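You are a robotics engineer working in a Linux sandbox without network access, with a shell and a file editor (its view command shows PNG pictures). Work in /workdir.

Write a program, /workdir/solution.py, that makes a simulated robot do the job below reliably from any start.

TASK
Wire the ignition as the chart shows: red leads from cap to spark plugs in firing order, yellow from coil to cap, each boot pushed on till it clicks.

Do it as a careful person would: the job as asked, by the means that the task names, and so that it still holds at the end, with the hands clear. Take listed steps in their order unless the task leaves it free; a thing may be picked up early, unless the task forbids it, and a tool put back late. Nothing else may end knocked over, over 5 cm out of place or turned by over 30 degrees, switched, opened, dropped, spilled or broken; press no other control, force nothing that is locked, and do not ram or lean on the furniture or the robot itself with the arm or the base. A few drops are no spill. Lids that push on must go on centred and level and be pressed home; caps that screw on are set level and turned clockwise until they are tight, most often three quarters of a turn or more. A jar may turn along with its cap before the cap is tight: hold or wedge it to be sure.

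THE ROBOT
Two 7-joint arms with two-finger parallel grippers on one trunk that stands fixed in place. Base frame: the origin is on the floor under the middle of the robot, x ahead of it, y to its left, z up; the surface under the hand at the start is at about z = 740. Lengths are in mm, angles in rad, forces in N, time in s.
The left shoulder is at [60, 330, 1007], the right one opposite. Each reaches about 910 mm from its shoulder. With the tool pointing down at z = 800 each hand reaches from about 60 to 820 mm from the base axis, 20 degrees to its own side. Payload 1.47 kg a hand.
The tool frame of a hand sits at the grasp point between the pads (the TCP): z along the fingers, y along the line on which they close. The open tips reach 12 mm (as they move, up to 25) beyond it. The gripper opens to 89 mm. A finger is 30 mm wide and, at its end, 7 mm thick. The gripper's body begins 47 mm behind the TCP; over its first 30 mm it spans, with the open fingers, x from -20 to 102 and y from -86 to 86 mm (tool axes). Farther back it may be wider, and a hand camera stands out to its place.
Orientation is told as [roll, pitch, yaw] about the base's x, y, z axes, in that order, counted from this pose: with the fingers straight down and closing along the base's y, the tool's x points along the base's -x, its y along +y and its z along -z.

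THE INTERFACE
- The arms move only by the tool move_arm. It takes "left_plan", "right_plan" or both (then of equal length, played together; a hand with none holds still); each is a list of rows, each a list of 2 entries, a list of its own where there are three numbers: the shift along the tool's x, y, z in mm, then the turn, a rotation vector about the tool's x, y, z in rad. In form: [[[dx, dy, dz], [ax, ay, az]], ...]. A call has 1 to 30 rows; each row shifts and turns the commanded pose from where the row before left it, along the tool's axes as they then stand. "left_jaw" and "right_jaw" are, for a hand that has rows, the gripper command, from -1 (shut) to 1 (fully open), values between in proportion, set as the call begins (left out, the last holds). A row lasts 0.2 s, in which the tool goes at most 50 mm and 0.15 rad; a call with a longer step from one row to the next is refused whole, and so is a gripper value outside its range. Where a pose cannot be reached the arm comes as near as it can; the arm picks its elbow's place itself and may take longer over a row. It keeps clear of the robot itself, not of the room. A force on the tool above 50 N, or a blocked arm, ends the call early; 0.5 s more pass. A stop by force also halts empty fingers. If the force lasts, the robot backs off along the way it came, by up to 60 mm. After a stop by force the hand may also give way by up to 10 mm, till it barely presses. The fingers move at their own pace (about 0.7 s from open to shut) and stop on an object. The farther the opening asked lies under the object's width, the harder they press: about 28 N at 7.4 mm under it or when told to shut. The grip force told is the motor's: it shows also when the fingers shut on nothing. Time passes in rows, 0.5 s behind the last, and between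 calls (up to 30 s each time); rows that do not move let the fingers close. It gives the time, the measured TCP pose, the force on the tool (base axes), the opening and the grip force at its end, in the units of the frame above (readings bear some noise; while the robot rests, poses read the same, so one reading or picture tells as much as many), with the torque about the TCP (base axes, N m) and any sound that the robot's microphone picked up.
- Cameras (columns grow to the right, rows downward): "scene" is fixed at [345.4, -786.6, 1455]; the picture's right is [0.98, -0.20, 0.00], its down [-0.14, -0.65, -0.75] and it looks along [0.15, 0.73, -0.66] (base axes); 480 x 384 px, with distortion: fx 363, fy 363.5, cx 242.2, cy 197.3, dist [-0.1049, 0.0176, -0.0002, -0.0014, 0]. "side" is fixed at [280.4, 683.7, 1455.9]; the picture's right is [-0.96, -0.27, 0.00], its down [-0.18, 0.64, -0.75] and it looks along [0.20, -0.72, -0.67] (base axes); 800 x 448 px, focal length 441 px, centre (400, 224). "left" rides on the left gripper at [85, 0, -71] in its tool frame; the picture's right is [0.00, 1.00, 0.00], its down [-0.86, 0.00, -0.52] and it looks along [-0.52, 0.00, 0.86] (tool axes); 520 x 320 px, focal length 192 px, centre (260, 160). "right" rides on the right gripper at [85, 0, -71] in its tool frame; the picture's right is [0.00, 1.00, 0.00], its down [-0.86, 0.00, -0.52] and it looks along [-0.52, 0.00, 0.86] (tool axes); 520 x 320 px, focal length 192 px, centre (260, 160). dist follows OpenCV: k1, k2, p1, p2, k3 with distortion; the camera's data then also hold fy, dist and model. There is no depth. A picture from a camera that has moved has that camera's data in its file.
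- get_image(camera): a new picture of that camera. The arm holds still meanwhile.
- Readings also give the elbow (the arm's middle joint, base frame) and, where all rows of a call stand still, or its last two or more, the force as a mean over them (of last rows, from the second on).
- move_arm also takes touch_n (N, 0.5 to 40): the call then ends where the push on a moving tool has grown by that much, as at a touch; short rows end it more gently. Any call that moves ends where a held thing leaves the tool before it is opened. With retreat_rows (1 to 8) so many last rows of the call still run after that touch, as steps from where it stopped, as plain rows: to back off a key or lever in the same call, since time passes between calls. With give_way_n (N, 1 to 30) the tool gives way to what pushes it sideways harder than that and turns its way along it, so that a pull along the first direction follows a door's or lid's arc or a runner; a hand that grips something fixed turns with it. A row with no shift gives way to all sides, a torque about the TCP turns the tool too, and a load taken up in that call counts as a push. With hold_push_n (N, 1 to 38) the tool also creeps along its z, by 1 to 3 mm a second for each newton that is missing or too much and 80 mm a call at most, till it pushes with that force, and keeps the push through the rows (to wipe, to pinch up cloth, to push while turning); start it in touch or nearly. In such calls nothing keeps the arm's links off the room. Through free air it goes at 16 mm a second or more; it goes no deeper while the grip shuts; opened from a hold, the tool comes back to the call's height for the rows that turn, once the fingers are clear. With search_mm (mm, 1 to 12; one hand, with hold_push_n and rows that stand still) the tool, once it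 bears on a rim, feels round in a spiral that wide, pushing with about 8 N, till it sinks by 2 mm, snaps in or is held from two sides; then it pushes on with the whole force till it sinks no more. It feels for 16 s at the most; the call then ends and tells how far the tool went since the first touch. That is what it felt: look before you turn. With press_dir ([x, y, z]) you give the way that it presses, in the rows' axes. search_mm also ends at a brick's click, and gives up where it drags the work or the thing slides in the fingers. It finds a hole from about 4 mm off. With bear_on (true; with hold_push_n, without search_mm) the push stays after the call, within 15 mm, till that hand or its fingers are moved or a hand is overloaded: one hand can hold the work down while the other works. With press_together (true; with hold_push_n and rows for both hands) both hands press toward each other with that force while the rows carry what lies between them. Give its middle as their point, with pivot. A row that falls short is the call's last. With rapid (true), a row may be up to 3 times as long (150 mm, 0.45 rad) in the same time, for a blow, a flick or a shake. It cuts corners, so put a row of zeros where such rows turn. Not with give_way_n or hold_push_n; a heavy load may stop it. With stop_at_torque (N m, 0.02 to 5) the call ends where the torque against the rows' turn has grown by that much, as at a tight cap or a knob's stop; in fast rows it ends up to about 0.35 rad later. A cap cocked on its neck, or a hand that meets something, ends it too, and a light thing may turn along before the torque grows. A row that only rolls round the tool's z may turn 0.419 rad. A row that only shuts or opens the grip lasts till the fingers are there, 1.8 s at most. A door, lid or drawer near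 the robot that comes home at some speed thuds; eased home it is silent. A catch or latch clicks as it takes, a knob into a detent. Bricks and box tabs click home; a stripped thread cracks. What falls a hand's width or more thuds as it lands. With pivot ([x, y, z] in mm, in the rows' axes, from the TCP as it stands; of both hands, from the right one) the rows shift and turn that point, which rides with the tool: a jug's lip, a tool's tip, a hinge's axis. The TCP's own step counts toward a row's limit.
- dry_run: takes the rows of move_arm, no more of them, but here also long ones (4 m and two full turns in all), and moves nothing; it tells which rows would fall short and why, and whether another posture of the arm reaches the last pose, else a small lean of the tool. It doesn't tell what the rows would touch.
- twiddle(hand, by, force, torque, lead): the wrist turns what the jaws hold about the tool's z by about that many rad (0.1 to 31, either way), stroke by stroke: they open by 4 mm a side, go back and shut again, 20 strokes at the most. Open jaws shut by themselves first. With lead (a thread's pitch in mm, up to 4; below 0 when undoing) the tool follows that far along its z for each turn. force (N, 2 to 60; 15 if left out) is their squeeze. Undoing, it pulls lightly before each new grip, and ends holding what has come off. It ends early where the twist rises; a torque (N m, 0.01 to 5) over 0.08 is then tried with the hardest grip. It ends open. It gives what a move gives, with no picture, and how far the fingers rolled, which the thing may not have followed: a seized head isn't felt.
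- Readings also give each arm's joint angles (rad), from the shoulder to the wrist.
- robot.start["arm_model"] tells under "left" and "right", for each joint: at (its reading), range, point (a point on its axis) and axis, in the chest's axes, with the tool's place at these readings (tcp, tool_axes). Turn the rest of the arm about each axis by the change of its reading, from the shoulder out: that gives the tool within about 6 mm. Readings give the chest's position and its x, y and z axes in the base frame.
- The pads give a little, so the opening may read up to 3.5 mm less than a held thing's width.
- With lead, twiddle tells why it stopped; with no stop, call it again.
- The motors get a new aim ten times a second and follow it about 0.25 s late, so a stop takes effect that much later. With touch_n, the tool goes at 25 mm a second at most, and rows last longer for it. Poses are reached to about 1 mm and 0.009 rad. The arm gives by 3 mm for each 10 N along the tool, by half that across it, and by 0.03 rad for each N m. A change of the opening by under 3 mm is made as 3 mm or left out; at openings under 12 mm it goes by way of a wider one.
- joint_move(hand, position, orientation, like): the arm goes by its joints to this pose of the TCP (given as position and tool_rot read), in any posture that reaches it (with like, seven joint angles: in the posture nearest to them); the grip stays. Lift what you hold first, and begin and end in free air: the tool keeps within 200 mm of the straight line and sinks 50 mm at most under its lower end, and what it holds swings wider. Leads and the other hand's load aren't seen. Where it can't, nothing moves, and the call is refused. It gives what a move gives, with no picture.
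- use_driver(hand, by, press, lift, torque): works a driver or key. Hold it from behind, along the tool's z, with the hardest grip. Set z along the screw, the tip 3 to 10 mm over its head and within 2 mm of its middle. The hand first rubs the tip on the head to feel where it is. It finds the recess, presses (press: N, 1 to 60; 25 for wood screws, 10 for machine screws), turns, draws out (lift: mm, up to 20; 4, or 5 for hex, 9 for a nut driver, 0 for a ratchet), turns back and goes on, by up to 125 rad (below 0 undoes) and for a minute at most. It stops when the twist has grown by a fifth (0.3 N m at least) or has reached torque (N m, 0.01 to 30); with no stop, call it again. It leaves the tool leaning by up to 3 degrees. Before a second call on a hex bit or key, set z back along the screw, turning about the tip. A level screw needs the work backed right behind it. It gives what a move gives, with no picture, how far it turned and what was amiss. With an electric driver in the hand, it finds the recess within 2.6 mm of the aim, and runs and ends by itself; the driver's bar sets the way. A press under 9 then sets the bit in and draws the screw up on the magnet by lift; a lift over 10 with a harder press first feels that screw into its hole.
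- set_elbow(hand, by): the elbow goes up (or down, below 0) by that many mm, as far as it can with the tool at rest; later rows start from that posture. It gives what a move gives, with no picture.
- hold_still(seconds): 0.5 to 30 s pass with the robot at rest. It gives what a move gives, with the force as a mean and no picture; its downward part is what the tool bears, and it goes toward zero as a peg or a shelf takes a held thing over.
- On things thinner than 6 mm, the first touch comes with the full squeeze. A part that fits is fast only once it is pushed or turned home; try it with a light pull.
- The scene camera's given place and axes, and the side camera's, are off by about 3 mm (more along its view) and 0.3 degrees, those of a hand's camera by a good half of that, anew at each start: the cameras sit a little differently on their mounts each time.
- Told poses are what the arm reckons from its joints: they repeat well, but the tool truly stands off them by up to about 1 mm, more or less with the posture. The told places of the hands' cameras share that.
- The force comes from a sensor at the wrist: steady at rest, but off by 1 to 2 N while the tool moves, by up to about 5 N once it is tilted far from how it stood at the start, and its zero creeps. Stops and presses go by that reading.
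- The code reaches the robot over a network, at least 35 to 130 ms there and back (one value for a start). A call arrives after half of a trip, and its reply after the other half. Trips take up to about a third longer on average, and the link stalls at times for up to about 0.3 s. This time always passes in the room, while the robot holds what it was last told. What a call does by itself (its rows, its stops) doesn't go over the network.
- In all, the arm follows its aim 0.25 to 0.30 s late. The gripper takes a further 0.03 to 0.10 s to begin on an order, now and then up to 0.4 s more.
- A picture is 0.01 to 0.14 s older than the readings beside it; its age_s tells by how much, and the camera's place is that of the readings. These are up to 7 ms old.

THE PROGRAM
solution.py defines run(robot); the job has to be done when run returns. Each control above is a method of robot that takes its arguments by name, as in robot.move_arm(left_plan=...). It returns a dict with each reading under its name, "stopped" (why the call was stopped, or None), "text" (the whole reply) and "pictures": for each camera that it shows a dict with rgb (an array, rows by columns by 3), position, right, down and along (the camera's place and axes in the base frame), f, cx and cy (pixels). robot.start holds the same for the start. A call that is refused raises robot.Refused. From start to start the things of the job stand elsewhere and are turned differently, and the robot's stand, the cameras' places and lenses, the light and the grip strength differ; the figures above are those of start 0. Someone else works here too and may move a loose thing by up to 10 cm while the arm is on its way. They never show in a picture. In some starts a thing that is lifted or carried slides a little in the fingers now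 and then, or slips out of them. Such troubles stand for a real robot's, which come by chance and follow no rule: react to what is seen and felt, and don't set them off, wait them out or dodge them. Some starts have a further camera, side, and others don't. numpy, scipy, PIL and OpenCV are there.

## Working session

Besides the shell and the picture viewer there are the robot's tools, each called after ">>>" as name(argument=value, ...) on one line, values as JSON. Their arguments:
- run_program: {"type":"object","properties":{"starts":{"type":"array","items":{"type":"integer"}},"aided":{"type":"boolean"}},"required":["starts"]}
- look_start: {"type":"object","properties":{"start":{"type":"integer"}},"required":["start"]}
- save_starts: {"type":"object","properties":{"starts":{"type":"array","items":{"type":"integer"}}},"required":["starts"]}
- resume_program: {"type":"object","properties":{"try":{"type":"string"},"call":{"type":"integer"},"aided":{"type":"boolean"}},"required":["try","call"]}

Start 0 reads:
time_s: 0.0
left_position: [358.1, 158.2, 1152.5]
left_tool_rot: [0.0, 0.0, 0.0]
left_wrist_force: [0.0, 0.0, 0.0]
left_wrist_torque: [0.0, 0.0, 0.0]
left_finger_gap: 88.8
left_gripper_force: 0.0
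left_joint angles: [1.075, -0.454, -0.391, 1.901, -0.168, 1.663, -2.436]
left_elbow: [37.2, 414.0, 1292.2]
right_position: [430.0, -171.7, 1067.1]
right_tool_rot: [0.0, 0.0, 0.0]
right_wrist_force: [0.0, 0.0, 0.0]
right_wrist_torque: [0.0, 0.0, 0.0]
right_finger_gap: 88.8
right_gripper_force: 0.1
right_joint angles: [1.449, -0.435, -0.846, 2.012, -0.323, 1.435, -2.445]
right_elbow: [88.1, -425.8, 1287.2]
chest position: [-0.1, -0.1, 1007.0]
chest axes: [[1.0, 0.0004, 0.0], [-0.0004, 1.0, 0.0], [0.0, 0.0, 1.0]]
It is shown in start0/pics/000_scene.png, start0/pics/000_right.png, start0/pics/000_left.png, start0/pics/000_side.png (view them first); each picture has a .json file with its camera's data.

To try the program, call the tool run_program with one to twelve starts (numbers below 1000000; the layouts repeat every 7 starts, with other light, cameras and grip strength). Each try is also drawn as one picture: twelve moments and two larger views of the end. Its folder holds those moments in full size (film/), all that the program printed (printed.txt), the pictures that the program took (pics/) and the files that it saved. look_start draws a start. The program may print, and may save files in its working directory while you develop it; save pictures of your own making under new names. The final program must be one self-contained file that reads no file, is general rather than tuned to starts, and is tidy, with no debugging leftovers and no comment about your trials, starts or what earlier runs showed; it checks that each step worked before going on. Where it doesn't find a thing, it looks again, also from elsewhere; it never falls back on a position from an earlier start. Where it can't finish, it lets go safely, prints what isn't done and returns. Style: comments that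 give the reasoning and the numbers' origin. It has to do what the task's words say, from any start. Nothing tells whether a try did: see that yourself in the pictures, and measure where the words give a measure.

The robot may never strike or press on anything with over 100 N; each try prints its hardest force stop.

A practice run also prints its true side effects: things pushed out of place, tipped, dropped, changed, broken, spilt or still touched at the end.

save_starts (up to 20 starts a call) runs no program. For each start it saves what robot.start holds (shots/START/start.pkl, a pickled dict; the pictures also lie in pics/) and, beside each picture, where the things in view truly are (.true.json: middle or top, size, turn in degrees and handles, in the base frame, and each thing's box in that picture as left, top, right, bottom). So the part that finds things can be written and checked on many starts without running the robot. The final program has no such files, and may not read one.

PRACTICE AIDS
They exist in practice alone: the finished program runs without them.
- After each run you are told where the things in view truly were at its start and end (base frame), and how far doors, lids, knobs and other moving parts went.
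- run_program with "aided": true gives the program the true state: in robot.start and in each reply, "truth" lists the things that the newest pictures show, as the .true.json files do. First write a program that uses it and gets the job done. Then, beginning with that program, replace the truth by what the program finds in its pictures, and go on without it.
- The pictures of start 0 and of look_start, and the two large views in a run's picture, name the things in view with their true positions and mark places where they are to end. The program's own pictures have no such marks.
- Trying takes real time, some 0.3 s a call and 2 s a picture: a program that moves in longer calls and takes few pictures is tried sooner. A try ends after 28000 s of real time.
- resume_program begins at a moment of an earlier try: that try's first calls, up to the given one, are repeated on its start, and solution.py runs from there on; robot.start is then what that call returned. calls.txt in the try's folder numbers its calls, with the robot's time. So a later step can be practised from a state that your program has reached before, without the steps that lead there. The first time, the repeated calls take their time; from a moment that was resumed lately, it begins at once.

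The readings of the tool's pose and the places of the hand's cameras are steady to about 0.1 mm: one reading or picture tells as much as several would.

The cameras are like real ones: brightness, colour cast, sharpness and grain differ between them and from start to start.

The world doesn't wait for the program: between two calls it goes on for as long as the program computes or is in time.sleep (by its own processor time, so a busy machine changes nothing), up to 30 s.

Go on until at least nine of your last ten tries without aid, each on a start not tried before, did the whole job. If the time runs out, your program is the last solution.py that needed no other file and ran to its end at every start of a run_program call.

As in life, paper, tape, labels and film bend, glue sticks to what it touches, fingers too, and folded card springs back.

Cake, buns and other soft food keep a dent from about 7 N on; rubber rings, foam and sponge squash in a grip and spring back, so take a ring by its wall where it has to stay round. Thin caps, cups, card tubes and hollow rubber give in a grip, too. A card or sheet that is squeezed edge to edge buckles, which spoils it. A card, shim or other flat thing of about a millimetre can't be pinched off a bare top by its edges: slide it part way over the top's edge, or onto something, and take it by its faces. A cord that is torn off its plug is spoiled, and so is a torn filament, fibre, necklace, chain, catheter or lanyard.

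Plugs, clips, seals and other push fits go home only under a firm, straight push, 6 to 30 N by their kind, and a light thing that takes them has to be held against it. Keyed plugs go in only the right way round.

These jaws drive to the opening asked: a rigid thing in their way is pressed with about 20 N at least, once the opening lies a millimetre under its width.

```bash
cd /workdir; ls -laR . | head -50; cat start0/pics/*.json; nproc; free -g
```

```text
.:
total 16
drwxr-xr-x  4 agent agent 4096 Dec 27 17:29 .
drwxr-xr-x 22 root  root  4096 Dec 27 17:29 ..
drwxr-xr-x  2 agent agent 4096 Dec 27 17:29 pics
drwxr-xr-x  3 agent agent 4096 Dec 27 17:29 start0

./pics:
total 8
drwxr-xr-x 2 agent agent 4096 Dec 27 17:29 .
drwxr-xr-x 4 agent agent 4096 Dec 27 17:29 ..

./start0:
total 12
drwxr-xr-x 3 agent agent 4096 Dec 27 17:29 .
drwxr-xr-x 4 agent agent 4096 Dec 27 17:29 ..
drwxr-xr-x 2 agent agent 4096 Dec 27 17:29 pics

./start0/pics:
total 1232
drwxr-xr-x 2 agent agent   4096 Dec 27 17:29 .
drwxr-xr-x 3 agent agent   4096 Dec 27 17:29 ..
-rw-r--r-- 1 agent agent    195 Jan  1  1970 000_left.json
-rw-r--r-- 1 agent agent 260233 Jan  1  1970 000_left.png
-rw-r--r-- 1 agent agent    195 Jan  1  1970 000_right.json
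-rw-r--r-- 1 agent agent 207200 Jan  1  1970 000_right.png
-rw-r--r-- 1 agent agent    277 Jan  1  1970 000_scene.json
-rw-r--r-- 1 agent agent 271744 Jan  1  1970 000_scene.png
-rw-r--r-- 1 agent agent    197 Jan  1  1970 000_side.json
-rw-r--r-- 1 agent agent 489880 Jan  1  1970 000_side.png
{"position": [272.1, 158.5, 1223.5], "right": [-0.0017, 1.0, -0.0017], "down": [0.8555, 0.0023, 0.5178], "along": [0.5178, -0.0005, -0.8555], "f": 192.2, "cx": 260.0, "cy": 160.0, "age_s": 0.052}{"position": [343.9, -171.8, 1137.7], "right": [-0.002, 1.0, -0.0013], "down": [0.8552, 0.0023, 0.5184], "along": [0.5184, -0.0001, -0.8552], "f": 192.2, "cx": 260.0, "cy": 160.0, "age_s": 0.024}{"position": [345.4, -786.6, 1455.0], "right": [0.9788, -0.2047, 0.0], "down": [-0.1356, -0.6484, -0.7491], "along": [0.1534, 0.7332, -0.6624], "f": 363.0, "cx": 242.2, "cy": 197.3, "fy": 363.5, "dist": [-0.1049, 0.0176, -0.0002, -0.0014, 0], "model": "radial", "age_s": 0.039}{"position": [280.4, 683.7, 1455.9], "right": [-0.9621, -0.2726, 0.0], "down": [-0.1814, 0.6401, -0.7466], "along": [0.2035, -0.7183, -0.6653], "f": 440.7, "cx": 400.0, "cy": 224.0, "age_s": 0.024}2
               total        used        free      shared  buff/cache   available
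Mem:               3           0           3           0           0           3
Swap:              0           0           0
```

View /workdir/start0/pics/000_scene.png

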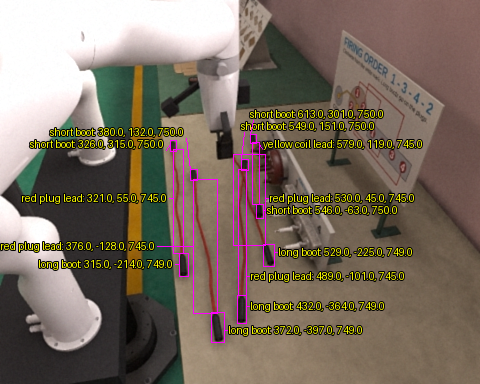

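View /workdir/start0/pics/000_right.png

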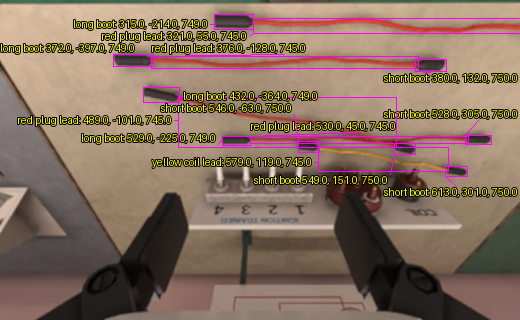

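View /workdir/start0/pics/000_left.png

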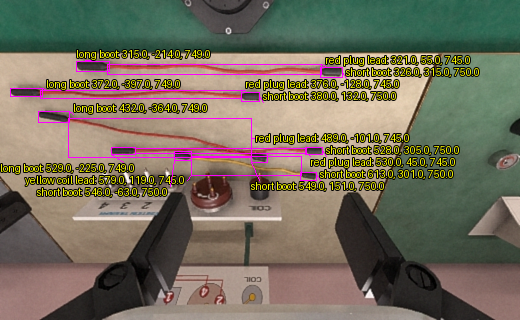

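View /workdir/start0/pics/000_side.png

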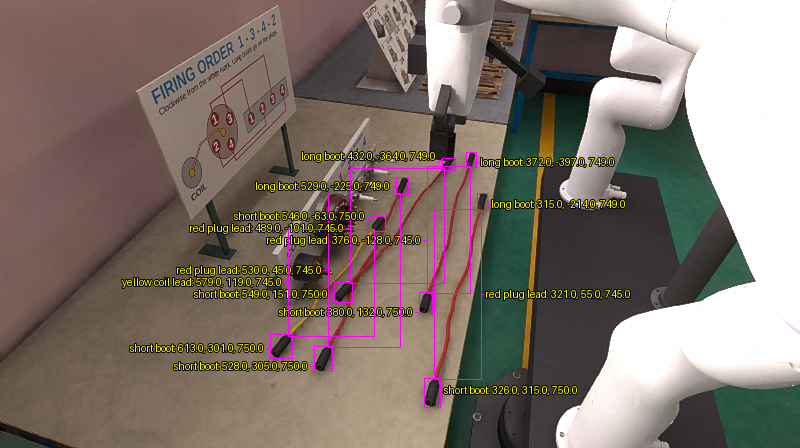

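>>> save_starts(starts=[0,1,2,3,4,5,6,7,8,9,10,11,12,13,14,15,16,17,18,19])

```text
shots/0: start.pkl, pics/000_scene.true.json, pics/000_right.true.json, pics/000_left.true.json, pics/000_side.true.json
shots/1: start.pkl, pics/000_scene.true.json, pics/000_right.true.json, pics/000_left.true.json, pics/000_side.true.json
shots/2: start.pkl, pics/000_scene.true.json, pics/000_right.true.json, pics/000_left.true.json, pics/000_side.true.json
shots/3: start.pkl, pics/000_scene.true.json, pics/000_right.true.json, pics/000_left.true.json, pics/000_side.true.json
shots/4: start.pkl, pics/000_scene.true.json, pics/000_right.true.json, pics/000_left.true.json, pics/000_side.true.json
shots/5: start.pkl, pics/000_scene.true.json, pics/000_right.true.json, pics/000_left.true.json, pics/000_side.true.json
shots/6: start.pkl, pics/000_scene.true.json, pics/000_right.true.json, pics/000_left.true.json, pics/000_side.true.json
shots/7: start.pkl, pics/000_scene.true.json, pics/000_right.true.json, pics/000_left.true.json, pics/000_side.true.json
shots/8: start.pkl, pics/000_scene.true.json, pics/000_right.true.json, pics/000_left.true.json, pics/000_side.true.json
shots/9: start.pkl, pics/000_scene.true.json, pics/000_right.true.json, pics/000_left.true.json, pics/000_side.true.json
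shots/10: start.pkl, pics/000_scene.true.json, pics/000_right.true.json, pics/000_left.true.json, pics/000_side.true.json
shots/11: start.pkl, pics/000_scene.true.json, pics/000_right.true.json, pics/000_left.true.json, pics/000_side.true.json
shots/12: start.pkl, pics/000_scene.true.json, pics/000_right.true.json, pics/000_left.true.json, pics/000_side.true.json
shots/13: start.pkl, pics/000_scene.true.json, pics/000_right.true.json, pics/000_left.true.json, pics/000_side.true.json
shots/14: start.pkl, pics/000_scene.true.json, pics/000_right.true.json, pics/000_left.true.json, pics/000_side.true.json
shots/15: start.pkl, pics/000_scene.true.json, pics/000_right.true.json, pics/000_left.true.json, pics/000_side.true.json
shots/16: start.pkl, pics/000_scene.true.json, pics/000_right.true.json, pics/000_left.true.json, pics/000_side.true.json
shots/17: start.pkl, pics/000_scene.true.json, pics/000_right.true.json, pics/000_left.true.json, pics/000_side.true.json
shots/18: start.pkl, pics/000_scene.true.json, pics/000_right.true.json, pics/000_left.true.json, pics/000_side.true.json
shots/19: start.pkl, pics/000_scene.true.json, pics/000_right.true.json, pics/000_left.true.json, pics/000_side.true.json
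```

```bash
cd /workdir; ls shots/0/pics; cat shots/0/pics/000_side.true.json; echo; python3 -c "
import pickle
d=pickle.load(open('shots/0/start.pkl','rb'))
for k,v in d.items():
    if k=='pictures':
        for c,p in v.items(): print(c,{a:(b.shape if a=='rgb' else b) for a,b in p.items()})
    else: print(k,':',v)
"; python3 -c "import cv2,scipy,numpy,sys;print(cv2.__version__,scipy.__version__,numpy.__version__,sys.version)"; pip list 2>/dev/null
```

```text
000_left.json
000_left.png
000_left.true.json
000_right.json
000_right.png
000_right.true.json
000_scene.json
000_scene.png
000_scene.true.json
000_side.json
000_side.png
000_side.true.json
{"time_s": 0.0, "things": [{"name": "red plug lead", "centre": [321.0, 55.0, 745.0], "corners": [[325.0, 295.0, 750.0], [316.0, -185.0, 749.0], [316.0, -185.0, 749.0], [325.0, 295.0, 750.0]], "top_z": 750.0, "box": [434, 209, 481, 379]}, {"name": "short boot", "centre": [326.0, 315.0, 750.0], "size": [19.0, 19.0, 44.0], "yaw": 179.0, "tilt": 90, "foot_top_z": [740.0, 759.0], "box": [424, 378, 440, 407]}, {"name": "long boot", "centre": [315.0, -214.0, 749.0], "size": [18.0, 18.0, 62.0], "yaw": -1.0, "tilt": 90, "foot_top_z": [740.0, 758.0], "box": [477, 193, 487, 211]}, {"name": "red plug lead", "centre": [376.0, -128.0, 745.0], "corners": [[380.0, 112.0, 750.0], [372.0, -368.0, 749.0], [372.0, -368.0, 749.0], [380.0, 112.0, 750.0]], "top_z": 750.0, "box": [427, 166, 470, 293]}, {"name": "short boot", "centre": [380.0, 132.0, 750.0], "size": [19.0, 19.0, 44.0], "yaw": 179.0, "tilt": 90, "foot_top_z": [740.0, 760.0], "box": [419, 292, 432, 313]}, {"name": "long boot", "centre": [372.0, -397.0, 749.0], "size": [18.0, 18.0, 62.0], "yaw": -1.0, "tilt": 90, "foot_top_z": [740.0, 758.0], "box": [466, 152, 476, 167]}, {"name": "red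 plug lead", "centre": [530.0, 45.0, 745.0], "corners": [[528.0, 285.0, 750.0], [529.0, -196.0, 749.0], [529.0, -196.0, 749.0], [528.0, 285.0, 750.0]], "top_z": 750.0, "box": [328, 193, 400, 347]}, {"name": "short boot", "centre": [528.0, 305.0, 750.0], "size": [19.0, 19.0, 44.0], "yaw": 179.0, "tilt": 90, "foot_top_z": [740.0, 759.0], "box": [314, 346, 332, 371]}, {"name": "long boot", "centre": [529.0, -225.0, 749.0], "size": [18.0, 18.0, 62.0], "yaw": 0.0, "tilt": 90, "foot_top_z": [740.0, 758.0], "box": [396, 177, 408, 194]}, {"name": "red plug lead", "centre": [489.0, -101.0, 745.0], "corners": [[439.0, -336.0, 749.0], [439.0, -336.0, 749.0], [543.0, 132.0, 751.0], [543.0, 132.0, 751.0]], "top_z": 752.0, "box": [350, 168, 444, 283]}, {"name": "short boot", "centre": [549.0, 151.0, 750.0], "size": [19.0, 19.0, 44.0], "yaw": -29.0, "tilt": 87, "foot_top_z": [738.0, 763.0], "box": [334, 282, 352, 302]}, {"name": "long boot", "centre": [432.0, -364.0, 749.0], "size": [18.0, 18.0, 62.0], "yaw": 168.0, "tilt": 90, "foot_top_z": [738.0, 759.0], "box": [442, 158, 455, 170]}, {"name": "yellow coil lead", "centre": [579.0, 119.0, 745.0], "corners": [[549.0, -43.0, 750.0], [549.0, -43.0, 750.0], [609.0, 281.0, 750.0], [609.0, 281.0, 750.0]], "top_z": 750.0, "box": [288, 229, 374, 336]}, {"name": "short boot", "centre": [613.0, 301.0, 750.0], "size": [19.0, 19.0, 44.0], "yaw": -9.0, "tilt": 90, "foot_top_z": [740.0, 759.0], "box": [270, 334, 292, 358]}, {"name": "short boot", "centre": [546.0, -63.0, 750.0], "size": [19.0, 19.0, 44.0], "yaw": 167.0, "tilt": 90, "foot_top_z": [740.0, 759.0], "box": [371, 216, 385, 231]}]}
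stopped : None
text : time_s: 0.0
left_position: [358.1, 158.2, 1152.5]
left_tool_rot: [0.0, 0.0, 0.0]
left_wrist_force: [0.0, 0.0, 0.0]
left_wrist_torque: [0.0, 0.0, 0.0]
left_finger_gap: 88.8
left_gripper_force: 0.0
left_joint angles: [1.075, -0.454, -0.391, 1.901, -0.168, 1.663, -2.436]
left_elbow: [37.2, 414.0, 1292.2]
right_position: [430.0, -171.7, 1067.1]
right_tool_rot: [0.0, 0.0, 0.0]
right_wrist_force: [0.0, 0.0, 0.0]
right_wrist_torque: [0.0, 0.0, 0.0]
right_finger_gap: 88.8
right_gripper_force: 0.1
right_joint angles: [1.449, -0.435, -0.846, 2.012, -0.323, 1.435, -2.445]
right_elbow: [88.1, -425.8, 1287.2]
chest position: [-0.1, -0.1, 1007.0]
chest axes: [[1.0, 0.0004, 0.0], [-0.0004, 1.0, 0.0], [0.0, 0.0, 1.0]]
time_s : 0.0
left_position : [358.1, 158.2, 1152.5]
left_tool_rot : [0.0, 0.0, 0.0]
left_wrist_force : [0.0, 0.0, 0.0]
left_wrist_torque : [0.0, 0.0, 0.0]
left_finger_gap : 88.8
left_gripper_force : 0.0
left_joint angles : [1.075, -0.454, -0.391, 1.901, -0.168, 1.663, -2.436]
left_elbow : [37.2, 414.0, 1292.2]
right_position : [430.0, -171.7, 1067.1]
right_tool_rot : [0.0, 0.0, 0.0]
right_wrist_force : [0.0, 0.0, 0.0]
right_wrist_torque : [0.0, 0.0, 0.0]
right_finger_gap : 88.8
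right_gripper_force : 0.1
right_joint angles : [1.449, -0.435, -0.846, 2.012, -0.323, 1.435, -2.445]
right_elbow : [88.1, -425.8, 1287.2]
chest position : [-0.1, -0.1, 1007.0]
chest axes : [[1.0, 0.0004, 0.0], [-0.0004, 1.0, 0.0], [0.0, 0.0, 1.0]]
scene {'position': array([ 345.4, -786.6, 1455. ]), 'right': array([ 0.9788, -0.2047,  0.    ]), 'down': array([-0.1356, -0.6484, -0.7491]), 'along': array([ 0.1534,  0.7332, -0.6624]), 'f': 363.0, 'cx': 242.2, 'cy': 197.3, 'fy': 363.5, 'dist': array([-0.1049,  0.0176, -0.0002, -0.0014,  0.    ]), 'model': 'radial', 'age_s': 0.039, 'rgb': (384, 480, 3)}
right {'position': array([ 343.9, -171.8, 1137.7]), 'right': array([-0.002 ,  1.    , -0.0013]), 'down': array([0.8552, 0.0023, 0.5184]), 'along': array([ 5.184e-01, -1.000e-04, -8.552e-01]), 'f': 192.2, 'cx': 260.0, 'cy': 160.0, 'age_s': 0.024, 'rgb': (320, 520, 3)}
left {'position': array([ 272.1,  158.5, 1223.5]), 'right': array([-0.0017,  1.    , -0.0017]), 'down': array([0.8555, 0.0023, 0.5178]), 'along': array([ 5.178e-01, -5.000e-04, -8.555e-01]), 'f': 192.2, 'cx': 260.0, 'cy': 160.0, 'age_s': 0.052, 'rgb': (320, 520, 3)}
side {'position': array([ 280.4,  683.7, 1455.9]), 'right': array([-0.9621, -0.2726,  0.    ]), 'down': array([-0.1814,  0.6401, -0.7466]), 'along': array([ 0.2035, -0.7183, -0.6653]), 'f': 440.7, 'cx': 400.0, 'cy': 224.0, 'age_s': 0.024, 'rgb': (448, 800, 3)}
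arm_model : {'left': {'at': [1.07477, -0.45309, -0.3906, 1.90031, -0.1679, 1.6626, -2.437], 'range': [[-3.05433, 3.05433], [-2.02458, 2.05949], [-3.05433, 3.05433], [-0.05236, 3.15905], [-3.05433, 3.05433], [-1.65806, 3.10669], [-3.05433, 3.05433]], 'point': [[60.0, 330.0, 0.0], [60.0, 330.0, 0.0], [-1.0, 442.8, 263.4], [37.3, 413.9, 284.7], [300.2, 207.5, 392.3], [300.2, 207.5, 392.3], [358.1, 158.2, 295.3]], 'axis': [[0.0, 0.0, -1.0], [0.8795, 0.4759, 0.0], [0.2084, -0.385, -0.8991], [0.6503, 0.7412, -0.1667], [-0.7587, 0.6449, -0.0921], [0.6477, 0.7619, -0.0002], [-0.0002, 0.0005, 1.0]], 'slides': [False, False, False, False, False, False, False], 'tcp': [358.1, 158.2, 145.5], 'tool_axes': [[-1.0, 0.0, -0.0002], [0.0, 1.0, -0.0005], [0.0002, -0.0005, -1.0]]}, 'right': {'at': [1.4488, -0.43406, -0.84579, 2.01219, -0.32358, 1.43449, -2.44486], 'range': [[-3.05433, 3.05433], [-2.02458, 2.05949], [-3.05433, 3.05433], [-0.05236, 3.15905], [-3.05433, 3.05433], [-1.65806, 3.10669], [-3.05433, 3.05433]], 'point': [[60.0, -330.0, 0.0], [60.0, -330.0, 0.0], [45.0, -452.3, 265.8], [87.8, -425.8, 280.5], [371.5, -220.5, 306.9], [371.5, -220.5, 306.9], [429.9, -171.7, 209.9]], 'axis': [[0.0, 0.0, 1.0], [-0.9926, 0.1217, 0.0], [-0.0512, -0.4175, 0.9072], [-0.5756, 0.7547, 0.3148], [0.7598, 0.6359, -0.1354], [-0.6418, 0.7668, -0.0003], [0.0006, 0.0002, -1.0]], 'slides': [False, False, False, False, False, False, False], 'tcp': [430.0, -171.6, 60.2], 'tool_axes': [[-1.0, -0.0001, -0.0006], [-0.0001, 1.0, 0.0002], [0.0006, 0.0002, -1.0]]}}
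4.12.0 1.16.1 2.3.5 3.13.15 (main, Aug  5 2026, 12:25:43) [GCC 15.3.0]
```

```bash
cd /workdir; mkdir -p v; python3 -c "
import cv2,numpy as np
for cam in ['scene','side','left','right']:
    ims=[cv2.imread(f'shots/{i}/pics/000_{cam}.png') for i in range(8)]
    if cam=='side': 
        cv2.imwrite('v/side_a.png',np.vstack([np.hstack(ims[0:2]),np.hstack(ims[2:4])]))
        cv2.imwrite('v/side_b.png',np.vstack([np.hstack(ims[4:6]),np.hstack(ims[6:8])]))
    else: cv2.imwrite(f'v/{cam}.png',np.vstack([np.hstack(ims[0:3]),np.hstack(ims[3:6]),np.hstack(ims[6:8]+[ims[0]*0])]))
"
```

```text
(no output)
```

View /workdir/v/side_a.png

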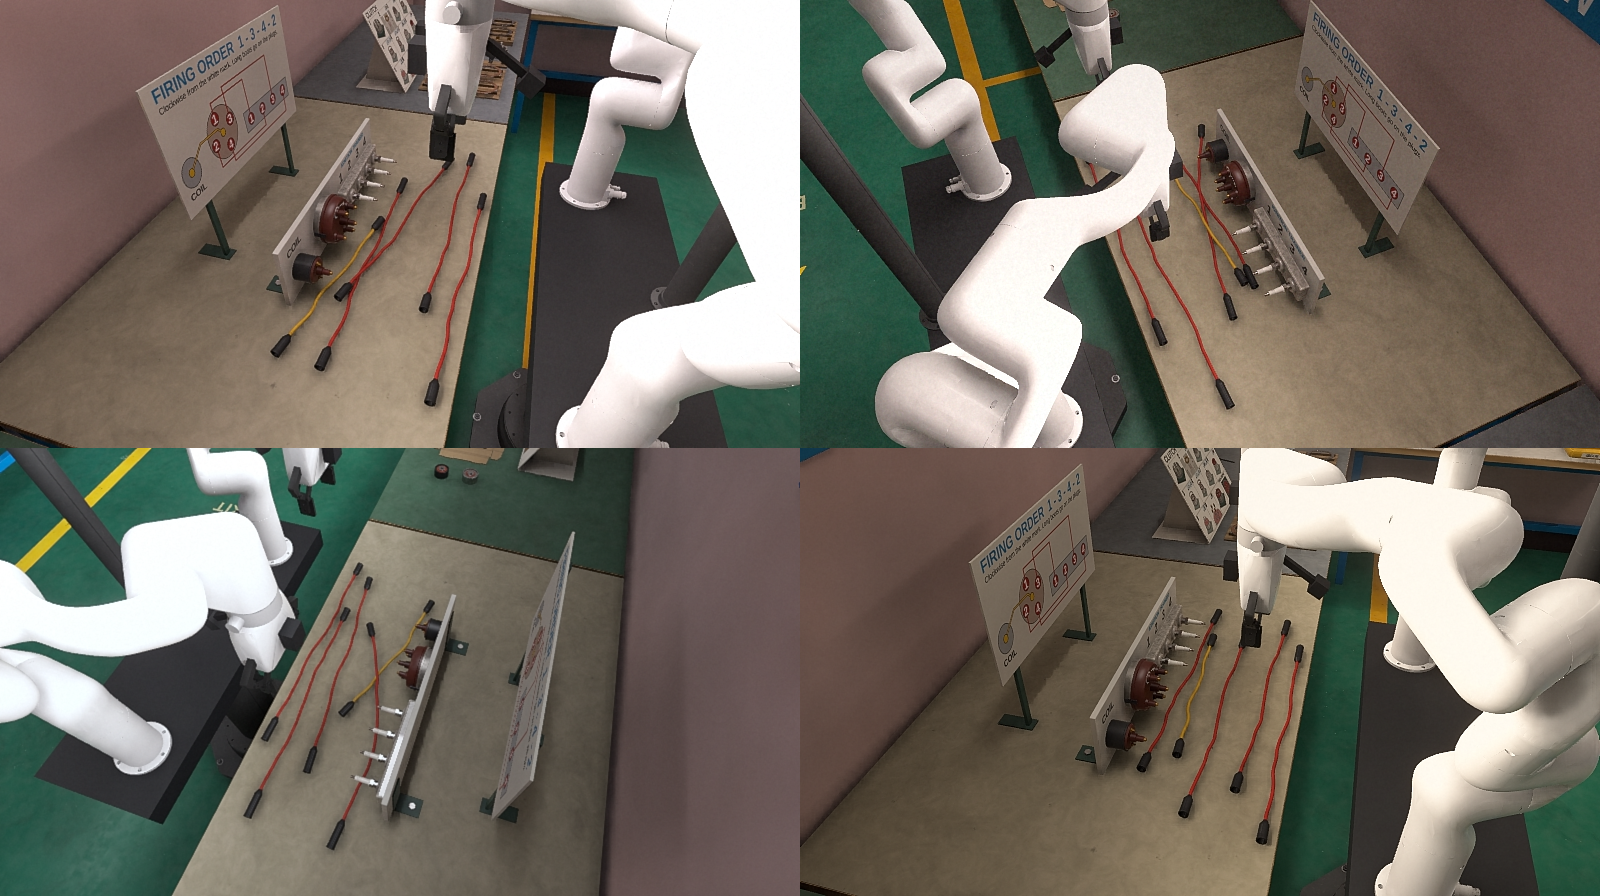

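View /workdir/v/side_b.png

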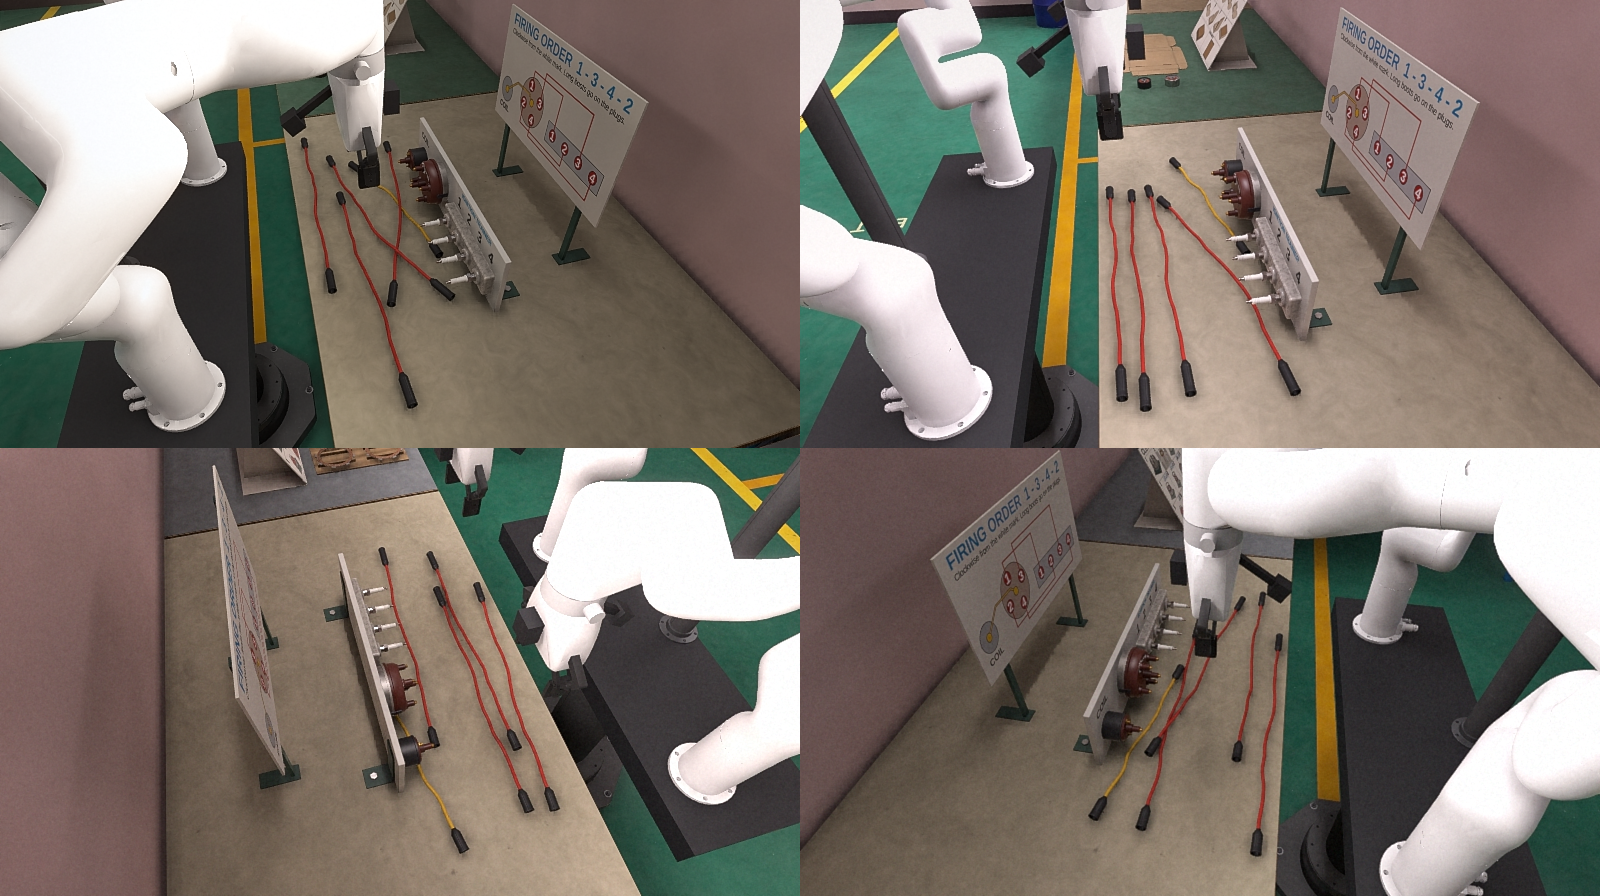

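View /workdir/v/scene.png

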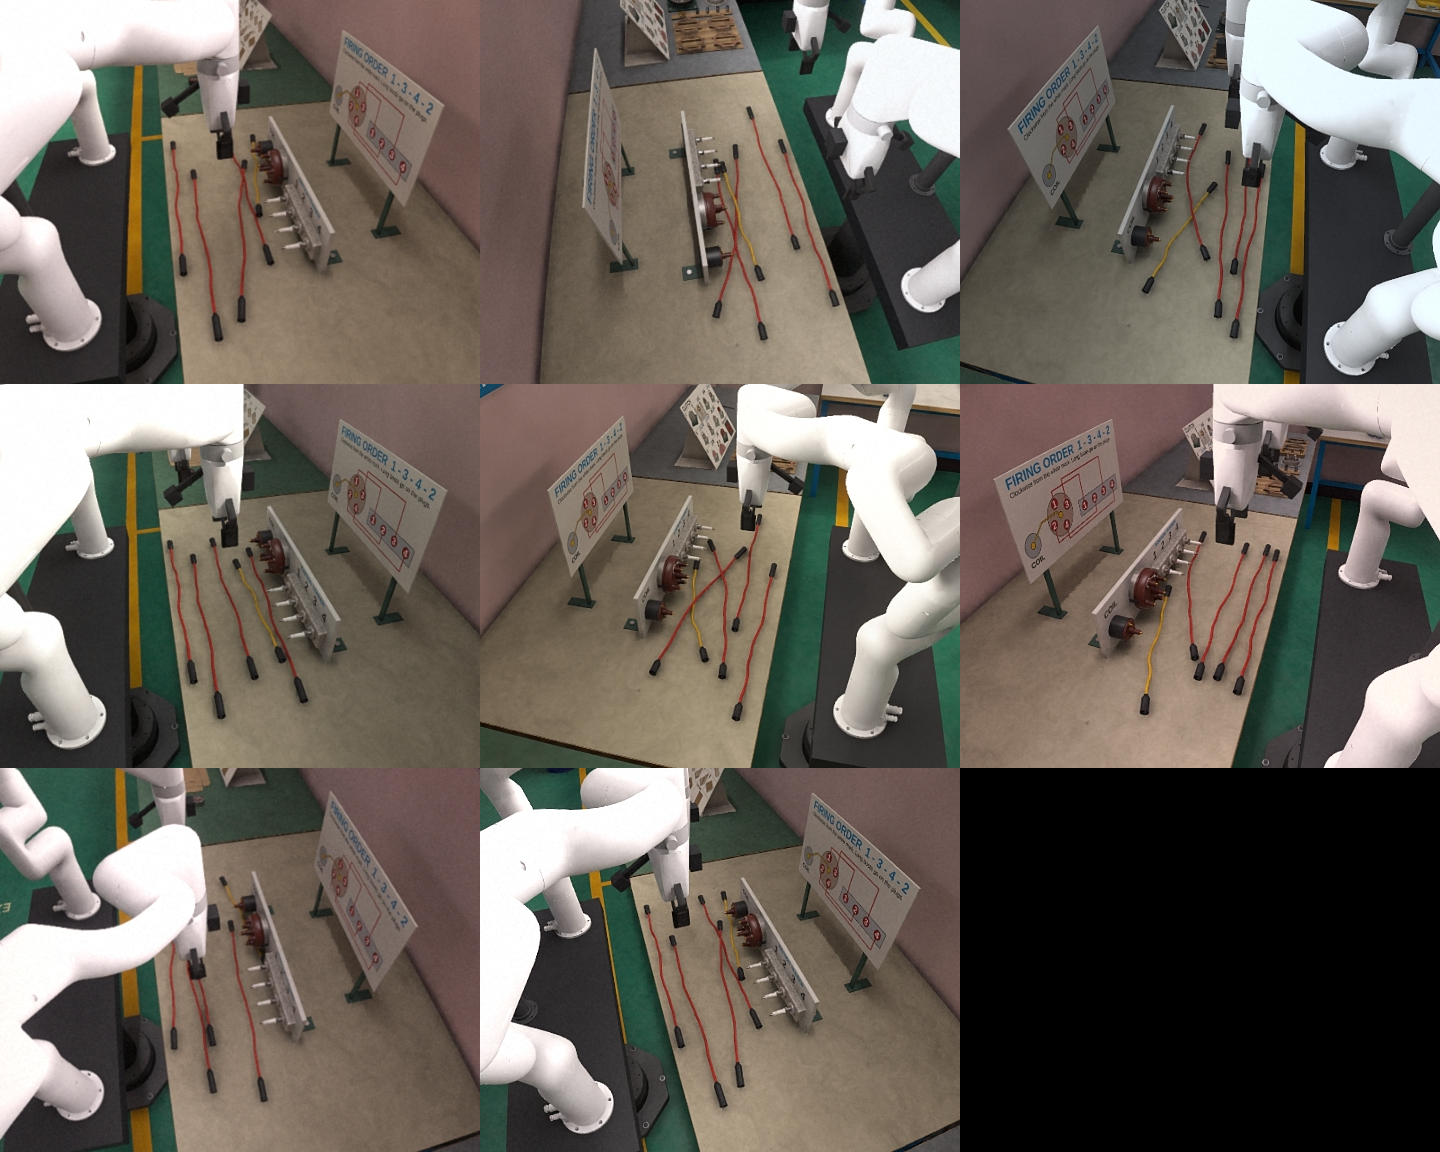

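View /workdir/v/left.png

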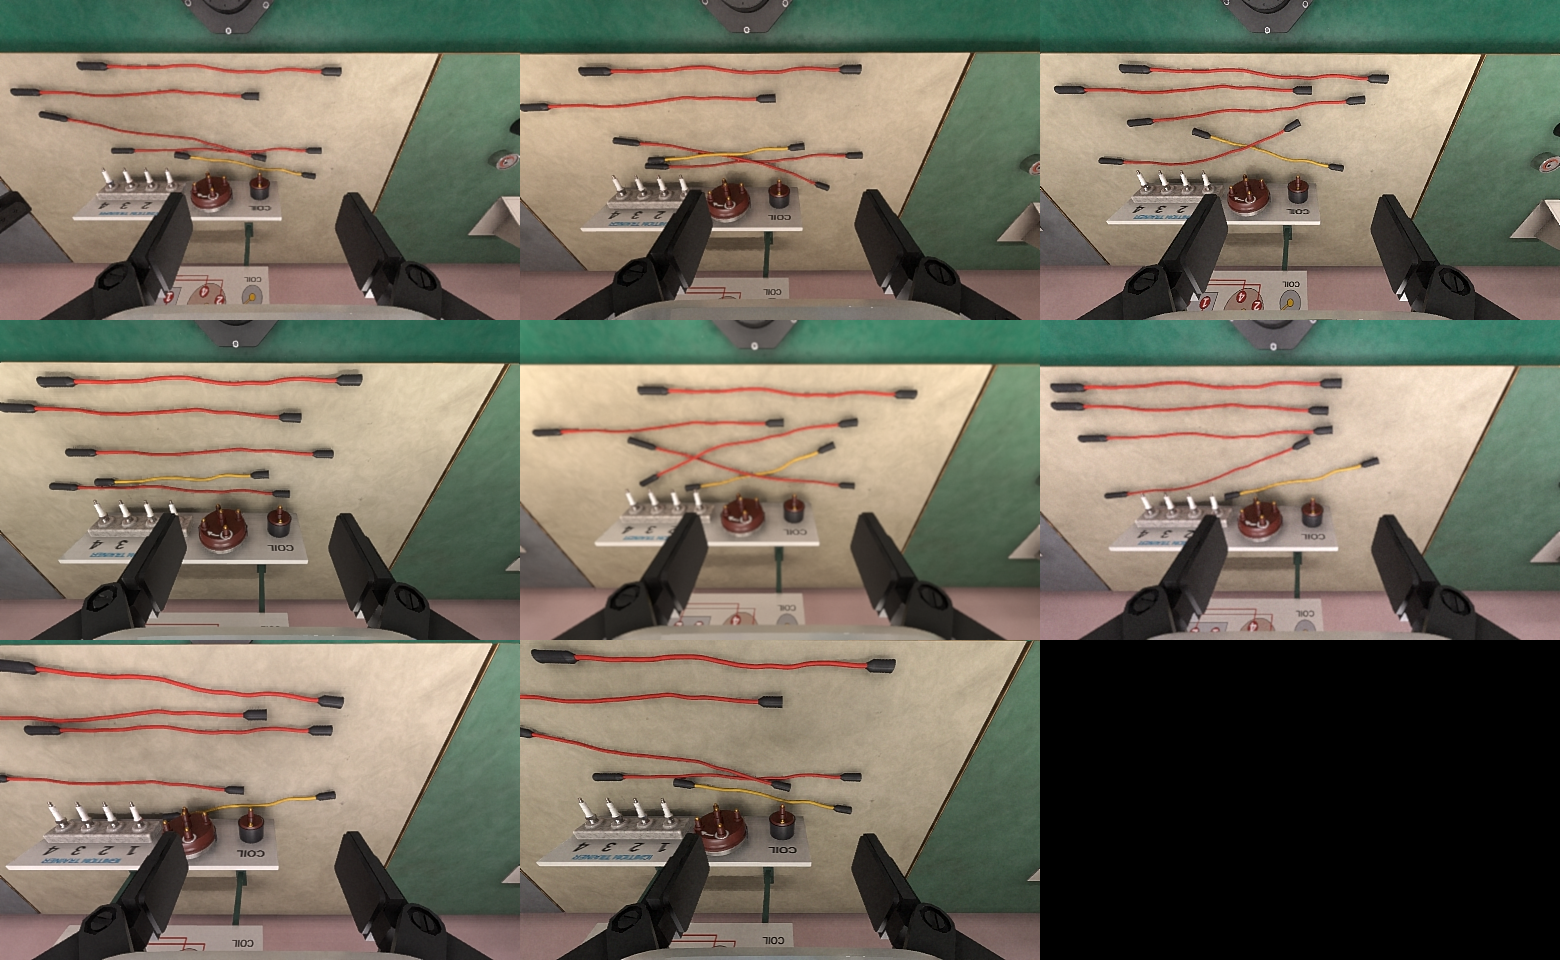

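View /workdir/v/right.png

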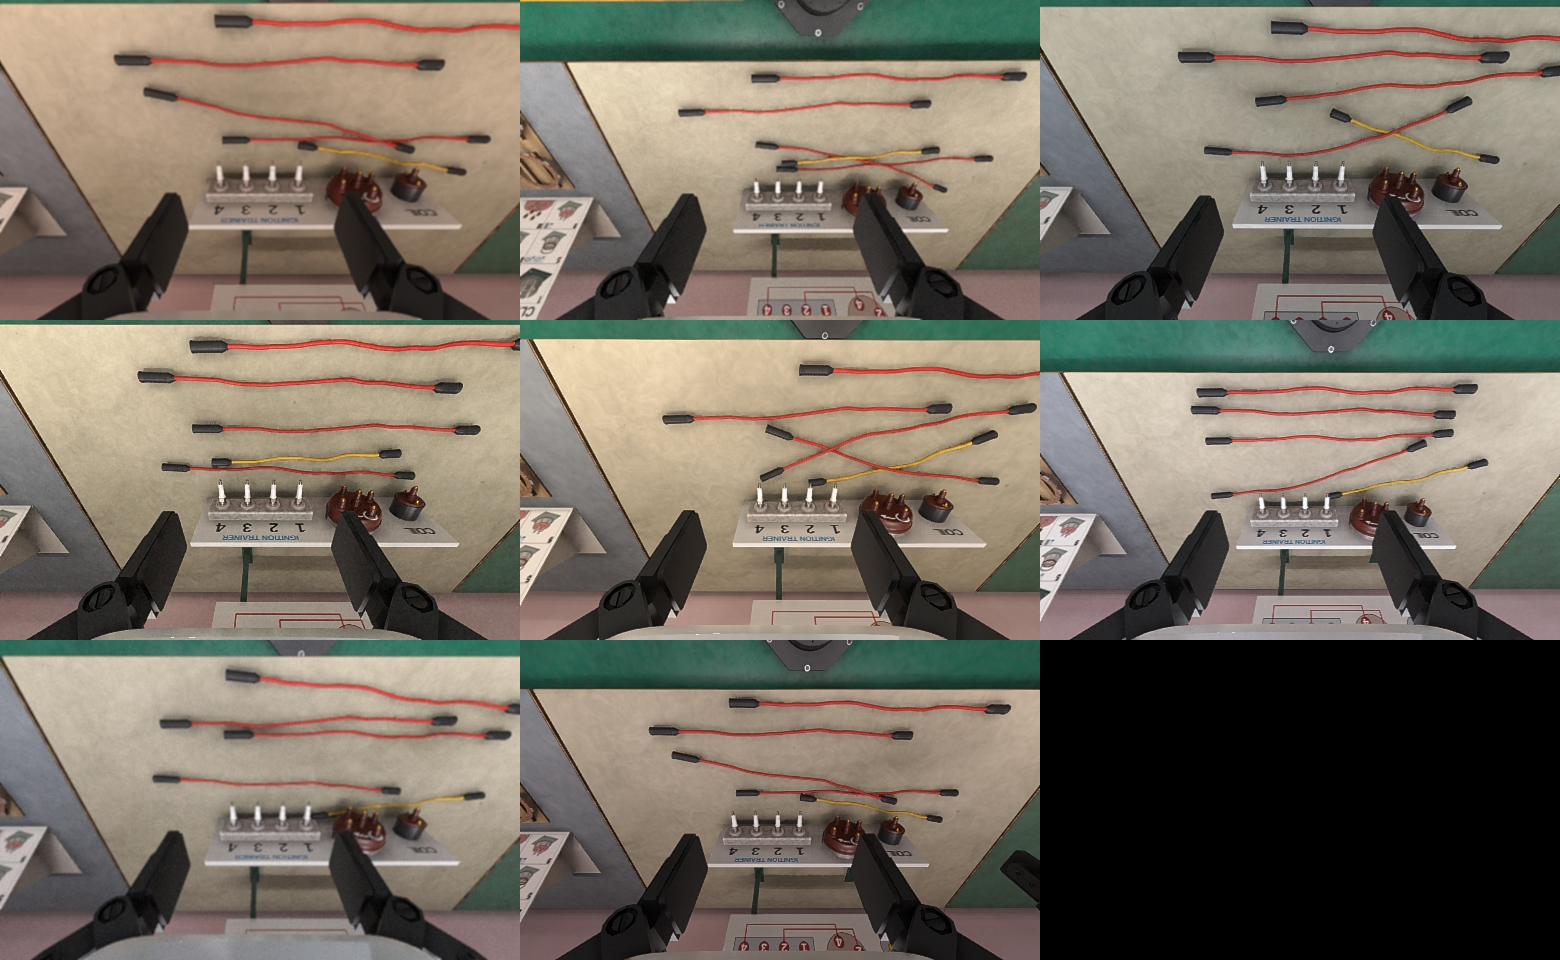

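```bash
cd /workdir; python3 -c "
import json,pickle
for i in range(14):
    d=pickle.load(open(f'shots/{i}/start.pkl','rb'))
    print('---',i,d['left_position'],d['right_position'],d['chest position'],list(d['pictures']), d['left_tool_rot'],d['right_tool_rot'])
    if i>7: continue
    t=json.load(open(f'shots/{i}/pics/000_left.true.json'))
    for x in t['things']:
        if 'lead' not in x['name']: print('    ',x['name'],x['centre'],x.get('yaw'),x.get('tilt'))
        else: print(x['name'])
"
python3 -c "
import cv2,numpy as np
a=cv2.imread('shots/0/pics/000_side.png')[0:330,120:420]
b=cv2.imread('shots/5/pics/000_side.png')[0:330,400:700]
cv2.imwrite('v/z.png',cv2.resize(np.hstack([a,b]),None,fx=3,fy=3,interpolation=cv2.INTER_CUBIC))
"
```

```text
--- 0 [358.1, 158.2, 1152.5] [430.0, -171.7, 1067.1] [-0.1, -0.1, 1007.0] ['scene', 'right', 'left', 'side'] [0.0, 0.0, 0.0] [0.0, 0.0, 0.0]
red plug lead
     short boot [326.0, 315.0, 750.0] 179.0 90
     long boot [315.0, -214.0, 749.0] -1.0 90
red plug lead
     short boot [380.0, 132.0, 750.0] 179.0 90
     long boot [372.0, -397.0, 749.0] -1.0 90
red plug lead
     short boot [528.0, 305.0, 750.0] 179.0 90
     long boot [529.0, -225.0, 749.0] 0.0 90
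red plug lead
     short boot [549.0, 151.0, 750.0] -29.0 87
     long boot [432.0, -364.0, 749.0] 168.0 90
yellow coil lead
     short boot [613.0, 301.0, 750.0] -9.0 90
     short boot [546.0, -63.0, 750.0] 167.0 90
--- 1 [357.8, 159.8, 1118.9] [339.7, -195.9, 1128.8] [-0.1, -0.1, 1007.1] ['scene', 'right', 'left', 'side'] [0.0, 0.0, 0.002] [-0.003, 0.0, 0.002]
red plug lead
     short boot [320.0, 303.0, 750.0] 180.0 90
     long boot [322.0, -226.0, 749.0] 0.0 90
red plug lead
     short boot [379.0, 126.0, 750.0] -178.0 90
     long boot [397.0, -403.0, 749.0] 2.0 90
red plug lead
     short boot [527.0, 352.0, 750.0] -178.0 90
     long boot [560.0, -176.0, 749.0] -3.0 90
red plug lead
     short boot [629.0, 278.0, 750.0] 157.0 90
     long boot [486.0, -229.0, 749.0] -8.0 90
yellow coil lead
     short boot [502.0, 199.0, 750.0] -174.0 90
     short boot [539.0, -169.0, 750.0] -1.0 89
--- 2 [357.5, 159.4, 1140.4] [427.0, -179.7, 1075.8] [0.0, 0.0, 1007.0] ['scene', 'right', 'left', 'side'] [0.0, 0.0, 0.002] [-0.002, -0.002, -0.002]
red plug lead
     short boot [339.0, 332.0, 750.0] 178.0 90
     long boot [321.0, -197.0, 749.0] -2.0 90
red plug lead
     short boot [364.0, 165.0, 750.0] 180.0 90
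     long boot [364.0, -364.0, 749.0] 0.0 90
red plug lead
     short boot [386.0, 289.0, 750.0] -174.0 90
     long boot [441.0, -237.0, 749.0] 6.0 90
red plug lead
     short boot [451.0, 139.0, 750.0] -141.0 88
     long boot [557.0, -368.0, 749.0] -5.0 90
yellow coil lead
     short boot [575.0, 262.0, 750.0] 168.0 90
     short boot [473.0, -93.0, 750.0] -21.0 90
--- 3 [376.3, 107.3, 1072.5] [428.5, -175.2, 1073.2] [0.2, -0.1, 1007.0] ['scene', 'right', 'left', 'side'] [0.0, 0.002, 0.0] [0.0, 0.0, 0.0]
red plug lead
     short boot [317.0, 269.0, 750.0] -180.0 90
     long boot [321.0, -260.0, 749.0] 1.0 90
red plug lead
     short boot [384.0, 169.0, 750.0] 178.0 90
     long boot [367.0, -360.0, 749.0] -2.0 90
red plug lead
     short boot [571.0, 162.0, 750.0] 178.0 90
     long boot [552.0, -367.0, 749.0] -4.0 90
red plug lead
     short boot [463.0, 247.0, 750.0] 180.0 90
     long boot [461.0, -282.0, 749.0] 0.0 90
yellow coil lead
     short boot [516.0, 109.0, 750.0] 7.0 90
     short boot [537.0, -261.0, 750.0] 5.0 90
--- 4 [372.8, 117.8, 1121.9] [410.7, -213.3, 1087.8] [-0.2, 0.0, 1007.0] ['scene', 'right', 'left', 'side'] [0.0, 0.004, 0.0] [0.0, 0.0, 0.001]
red plug lead
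     short boot [344.0, 383.0, 750.0] 179.0 90
     long boot [337.0, -146.0, 749.0] -1.0 90
red plug lead
     short boot [405.0, 106.0, 750.0] -178.0 90
     long boot [427.0, -422.0, 749.0] 2.0 90
red plug lead
     short boot [405.0, 273.0, 749.0] 7.0 90
     long boot [556.0, -231.0, 750.0] -140.0 87
red plug lead
     short boot [575.0, 300.0, 750.0] 177.0 93
     long boot [456.0, -213.0, 749.0] -20.0 91
yellow coil lead
     short boot [466.0, 231.0, 750.0] -154.0 90
     short boot [580.0, -118.0, 750.0] 9.0 90
--- 5 [371.7, 123.3, 1111.5] [357.6, -159.2, 1124.5] [-0.2, -0.0, 1007.1] ['scene', 'right', 'left', 'side'] [0.0, 0.0, 0.0] [0.0, -0.001, 0.002]
red plug lead
     short boot [320.0, 185.0, 750.0] -180.0 90
     long boot [327.0, -344.0, 749.0] 1.0 90
red plug lead
     short boot [372.0, 162.0, 750.0] 179.0 90
     long boot [363.0, -367.0, 749.0] -1.0 90
red plug lead
     short boot [416.0, 175.0, 750.0] -175.0 90
     long boot [434.0, -353.0, 749.0] 1.0 90
red plug lead
     short boot [449.0, 125.0, 749.0] -153.0 90
     long boot [595.0, -379.0, 749.0] 6.0 90
yellow coil lead
     short boot [498.0, 296.0, 750.0] -161.0 90
     short boot [595.0, -60.0, 750.0] 13.0 90
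--- 6 [427.8, 176.2, 1066.8] [418.7, -197.8, 1084.2] [-0.1, -0.1, 1006.9] ['scene', 'right', 'left', 'side'] [0.007, -0.003, -0.005] [0.0, -0.002, -0.002]
red plug lead
     short boot [373.0, 300.0, 750.0] 174.0 90
     long boot [321.0, -227.0, 749.0] -6.0 90
red plug lead
     short boot [395.0, 166.0, 750.0] -179.0 90
     long boot [401.0, -363.0, 749.0] 1.0 90
red plug lead
     short boot [423.0, 289.0, 750.0] 180.0 90
     long boot [422.0, -240.0, 749.0] 0.0 90
red plug lead
     short boot [552.0, 116.0, 750.0] 177.0 90
     long boot [523.0, -412.0, 749.0] -3.0 90
yellow coil lead
     short boot [569.0, 325.0, 750.0] 9.0 90
     short boot [626.0, -41.0, 750.0] -171.0 90
--- 7 [437.8, 149.9, 1068.0] [365.3, -141.4, 1126.5] [-0.1, 0.0, 1007.0] ['scene', 'right', 'left', 'side'] [0.0, 0.0, 0.002] [0.0, 0.0, 0.0]
red plug lead
     short boot [326.0, 315.0, 750.0] 179.0 90
     long boot [315.0, -214.0, 749.0] -1.0 90
red plug lead
     short boot [380.0, 132.0, 750.0] 179.0 90
     long boot [372.0, -397.0, 749.0] -1.0 90
red plug lead
     short boot [528.0, 305.0, 750.0] 179.0 90
     long boot [529.0, -225.0, 749.0] 0.0 90
red plug lead
     short boot [549.0, 151.0, 750.0] -29.0 87
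     long boot [432.0, -364.0, 749.0] 168.0 90
yellow coil lead
     short boot [613.0, 301.0, 750.0] -9.0 90
     short boot [546.0, -63.0, 750.0] 167.0 90
--- 8 [354.8, 165.4, 1121.5] [399.2, -233.8, 1065.9] [-0.1, -0.1, 1007.0] ['scene', 'right', 'left', 'side'] [-0.002, -0.002, 0.002] [0.0, 0.0, 0.002]
--- 9 [376.2, 109.9, 1153.1] [406.0, -223.0, 1085.9] [-0.0, -0.0, 1006.9] ['scene', 'right', 'left', 'side'] [0.0, 0.0, 0.002] [0.002, 0.0, -0.002]
--- 10 [365.4, 141.5, 1098.5] [433.4, -162.0, 1060.6] [0.1, -0.1, 1007.1] ['scene', 'right', 'left', 'side'] [-0.002, -0.001, 0.0] [0.0, -0.002, 0.004]
--- 11 [362.8, 146.9, 1136.5] [357.2, -161.7, 1149.1] [0.1, -0.1, 1007.1] ['scene', 'right', 'left', 'side'] [0.0, 0.0, 0.0] [0.002, -0.002, -0.002]
--- 12 [367.5, 135.1, 1136.9] [365.0, -142.6, 1093.3] [0.1, -0.0, 1007.0] ['scene', 'right', 'left', 'side'] [0.0, 0.0, 0.0] [0.002, -0.002, 0.002]
--- 13 [362.0, 148.4, 1112.6] [356.7, -161.0, 1130.2] [-0.0, 0.1, 1007.1] ['scene', 'right', 'left', 'side'] [0.0, 0.0, 0.0] [-0.002, 0.0, 0.002]
```

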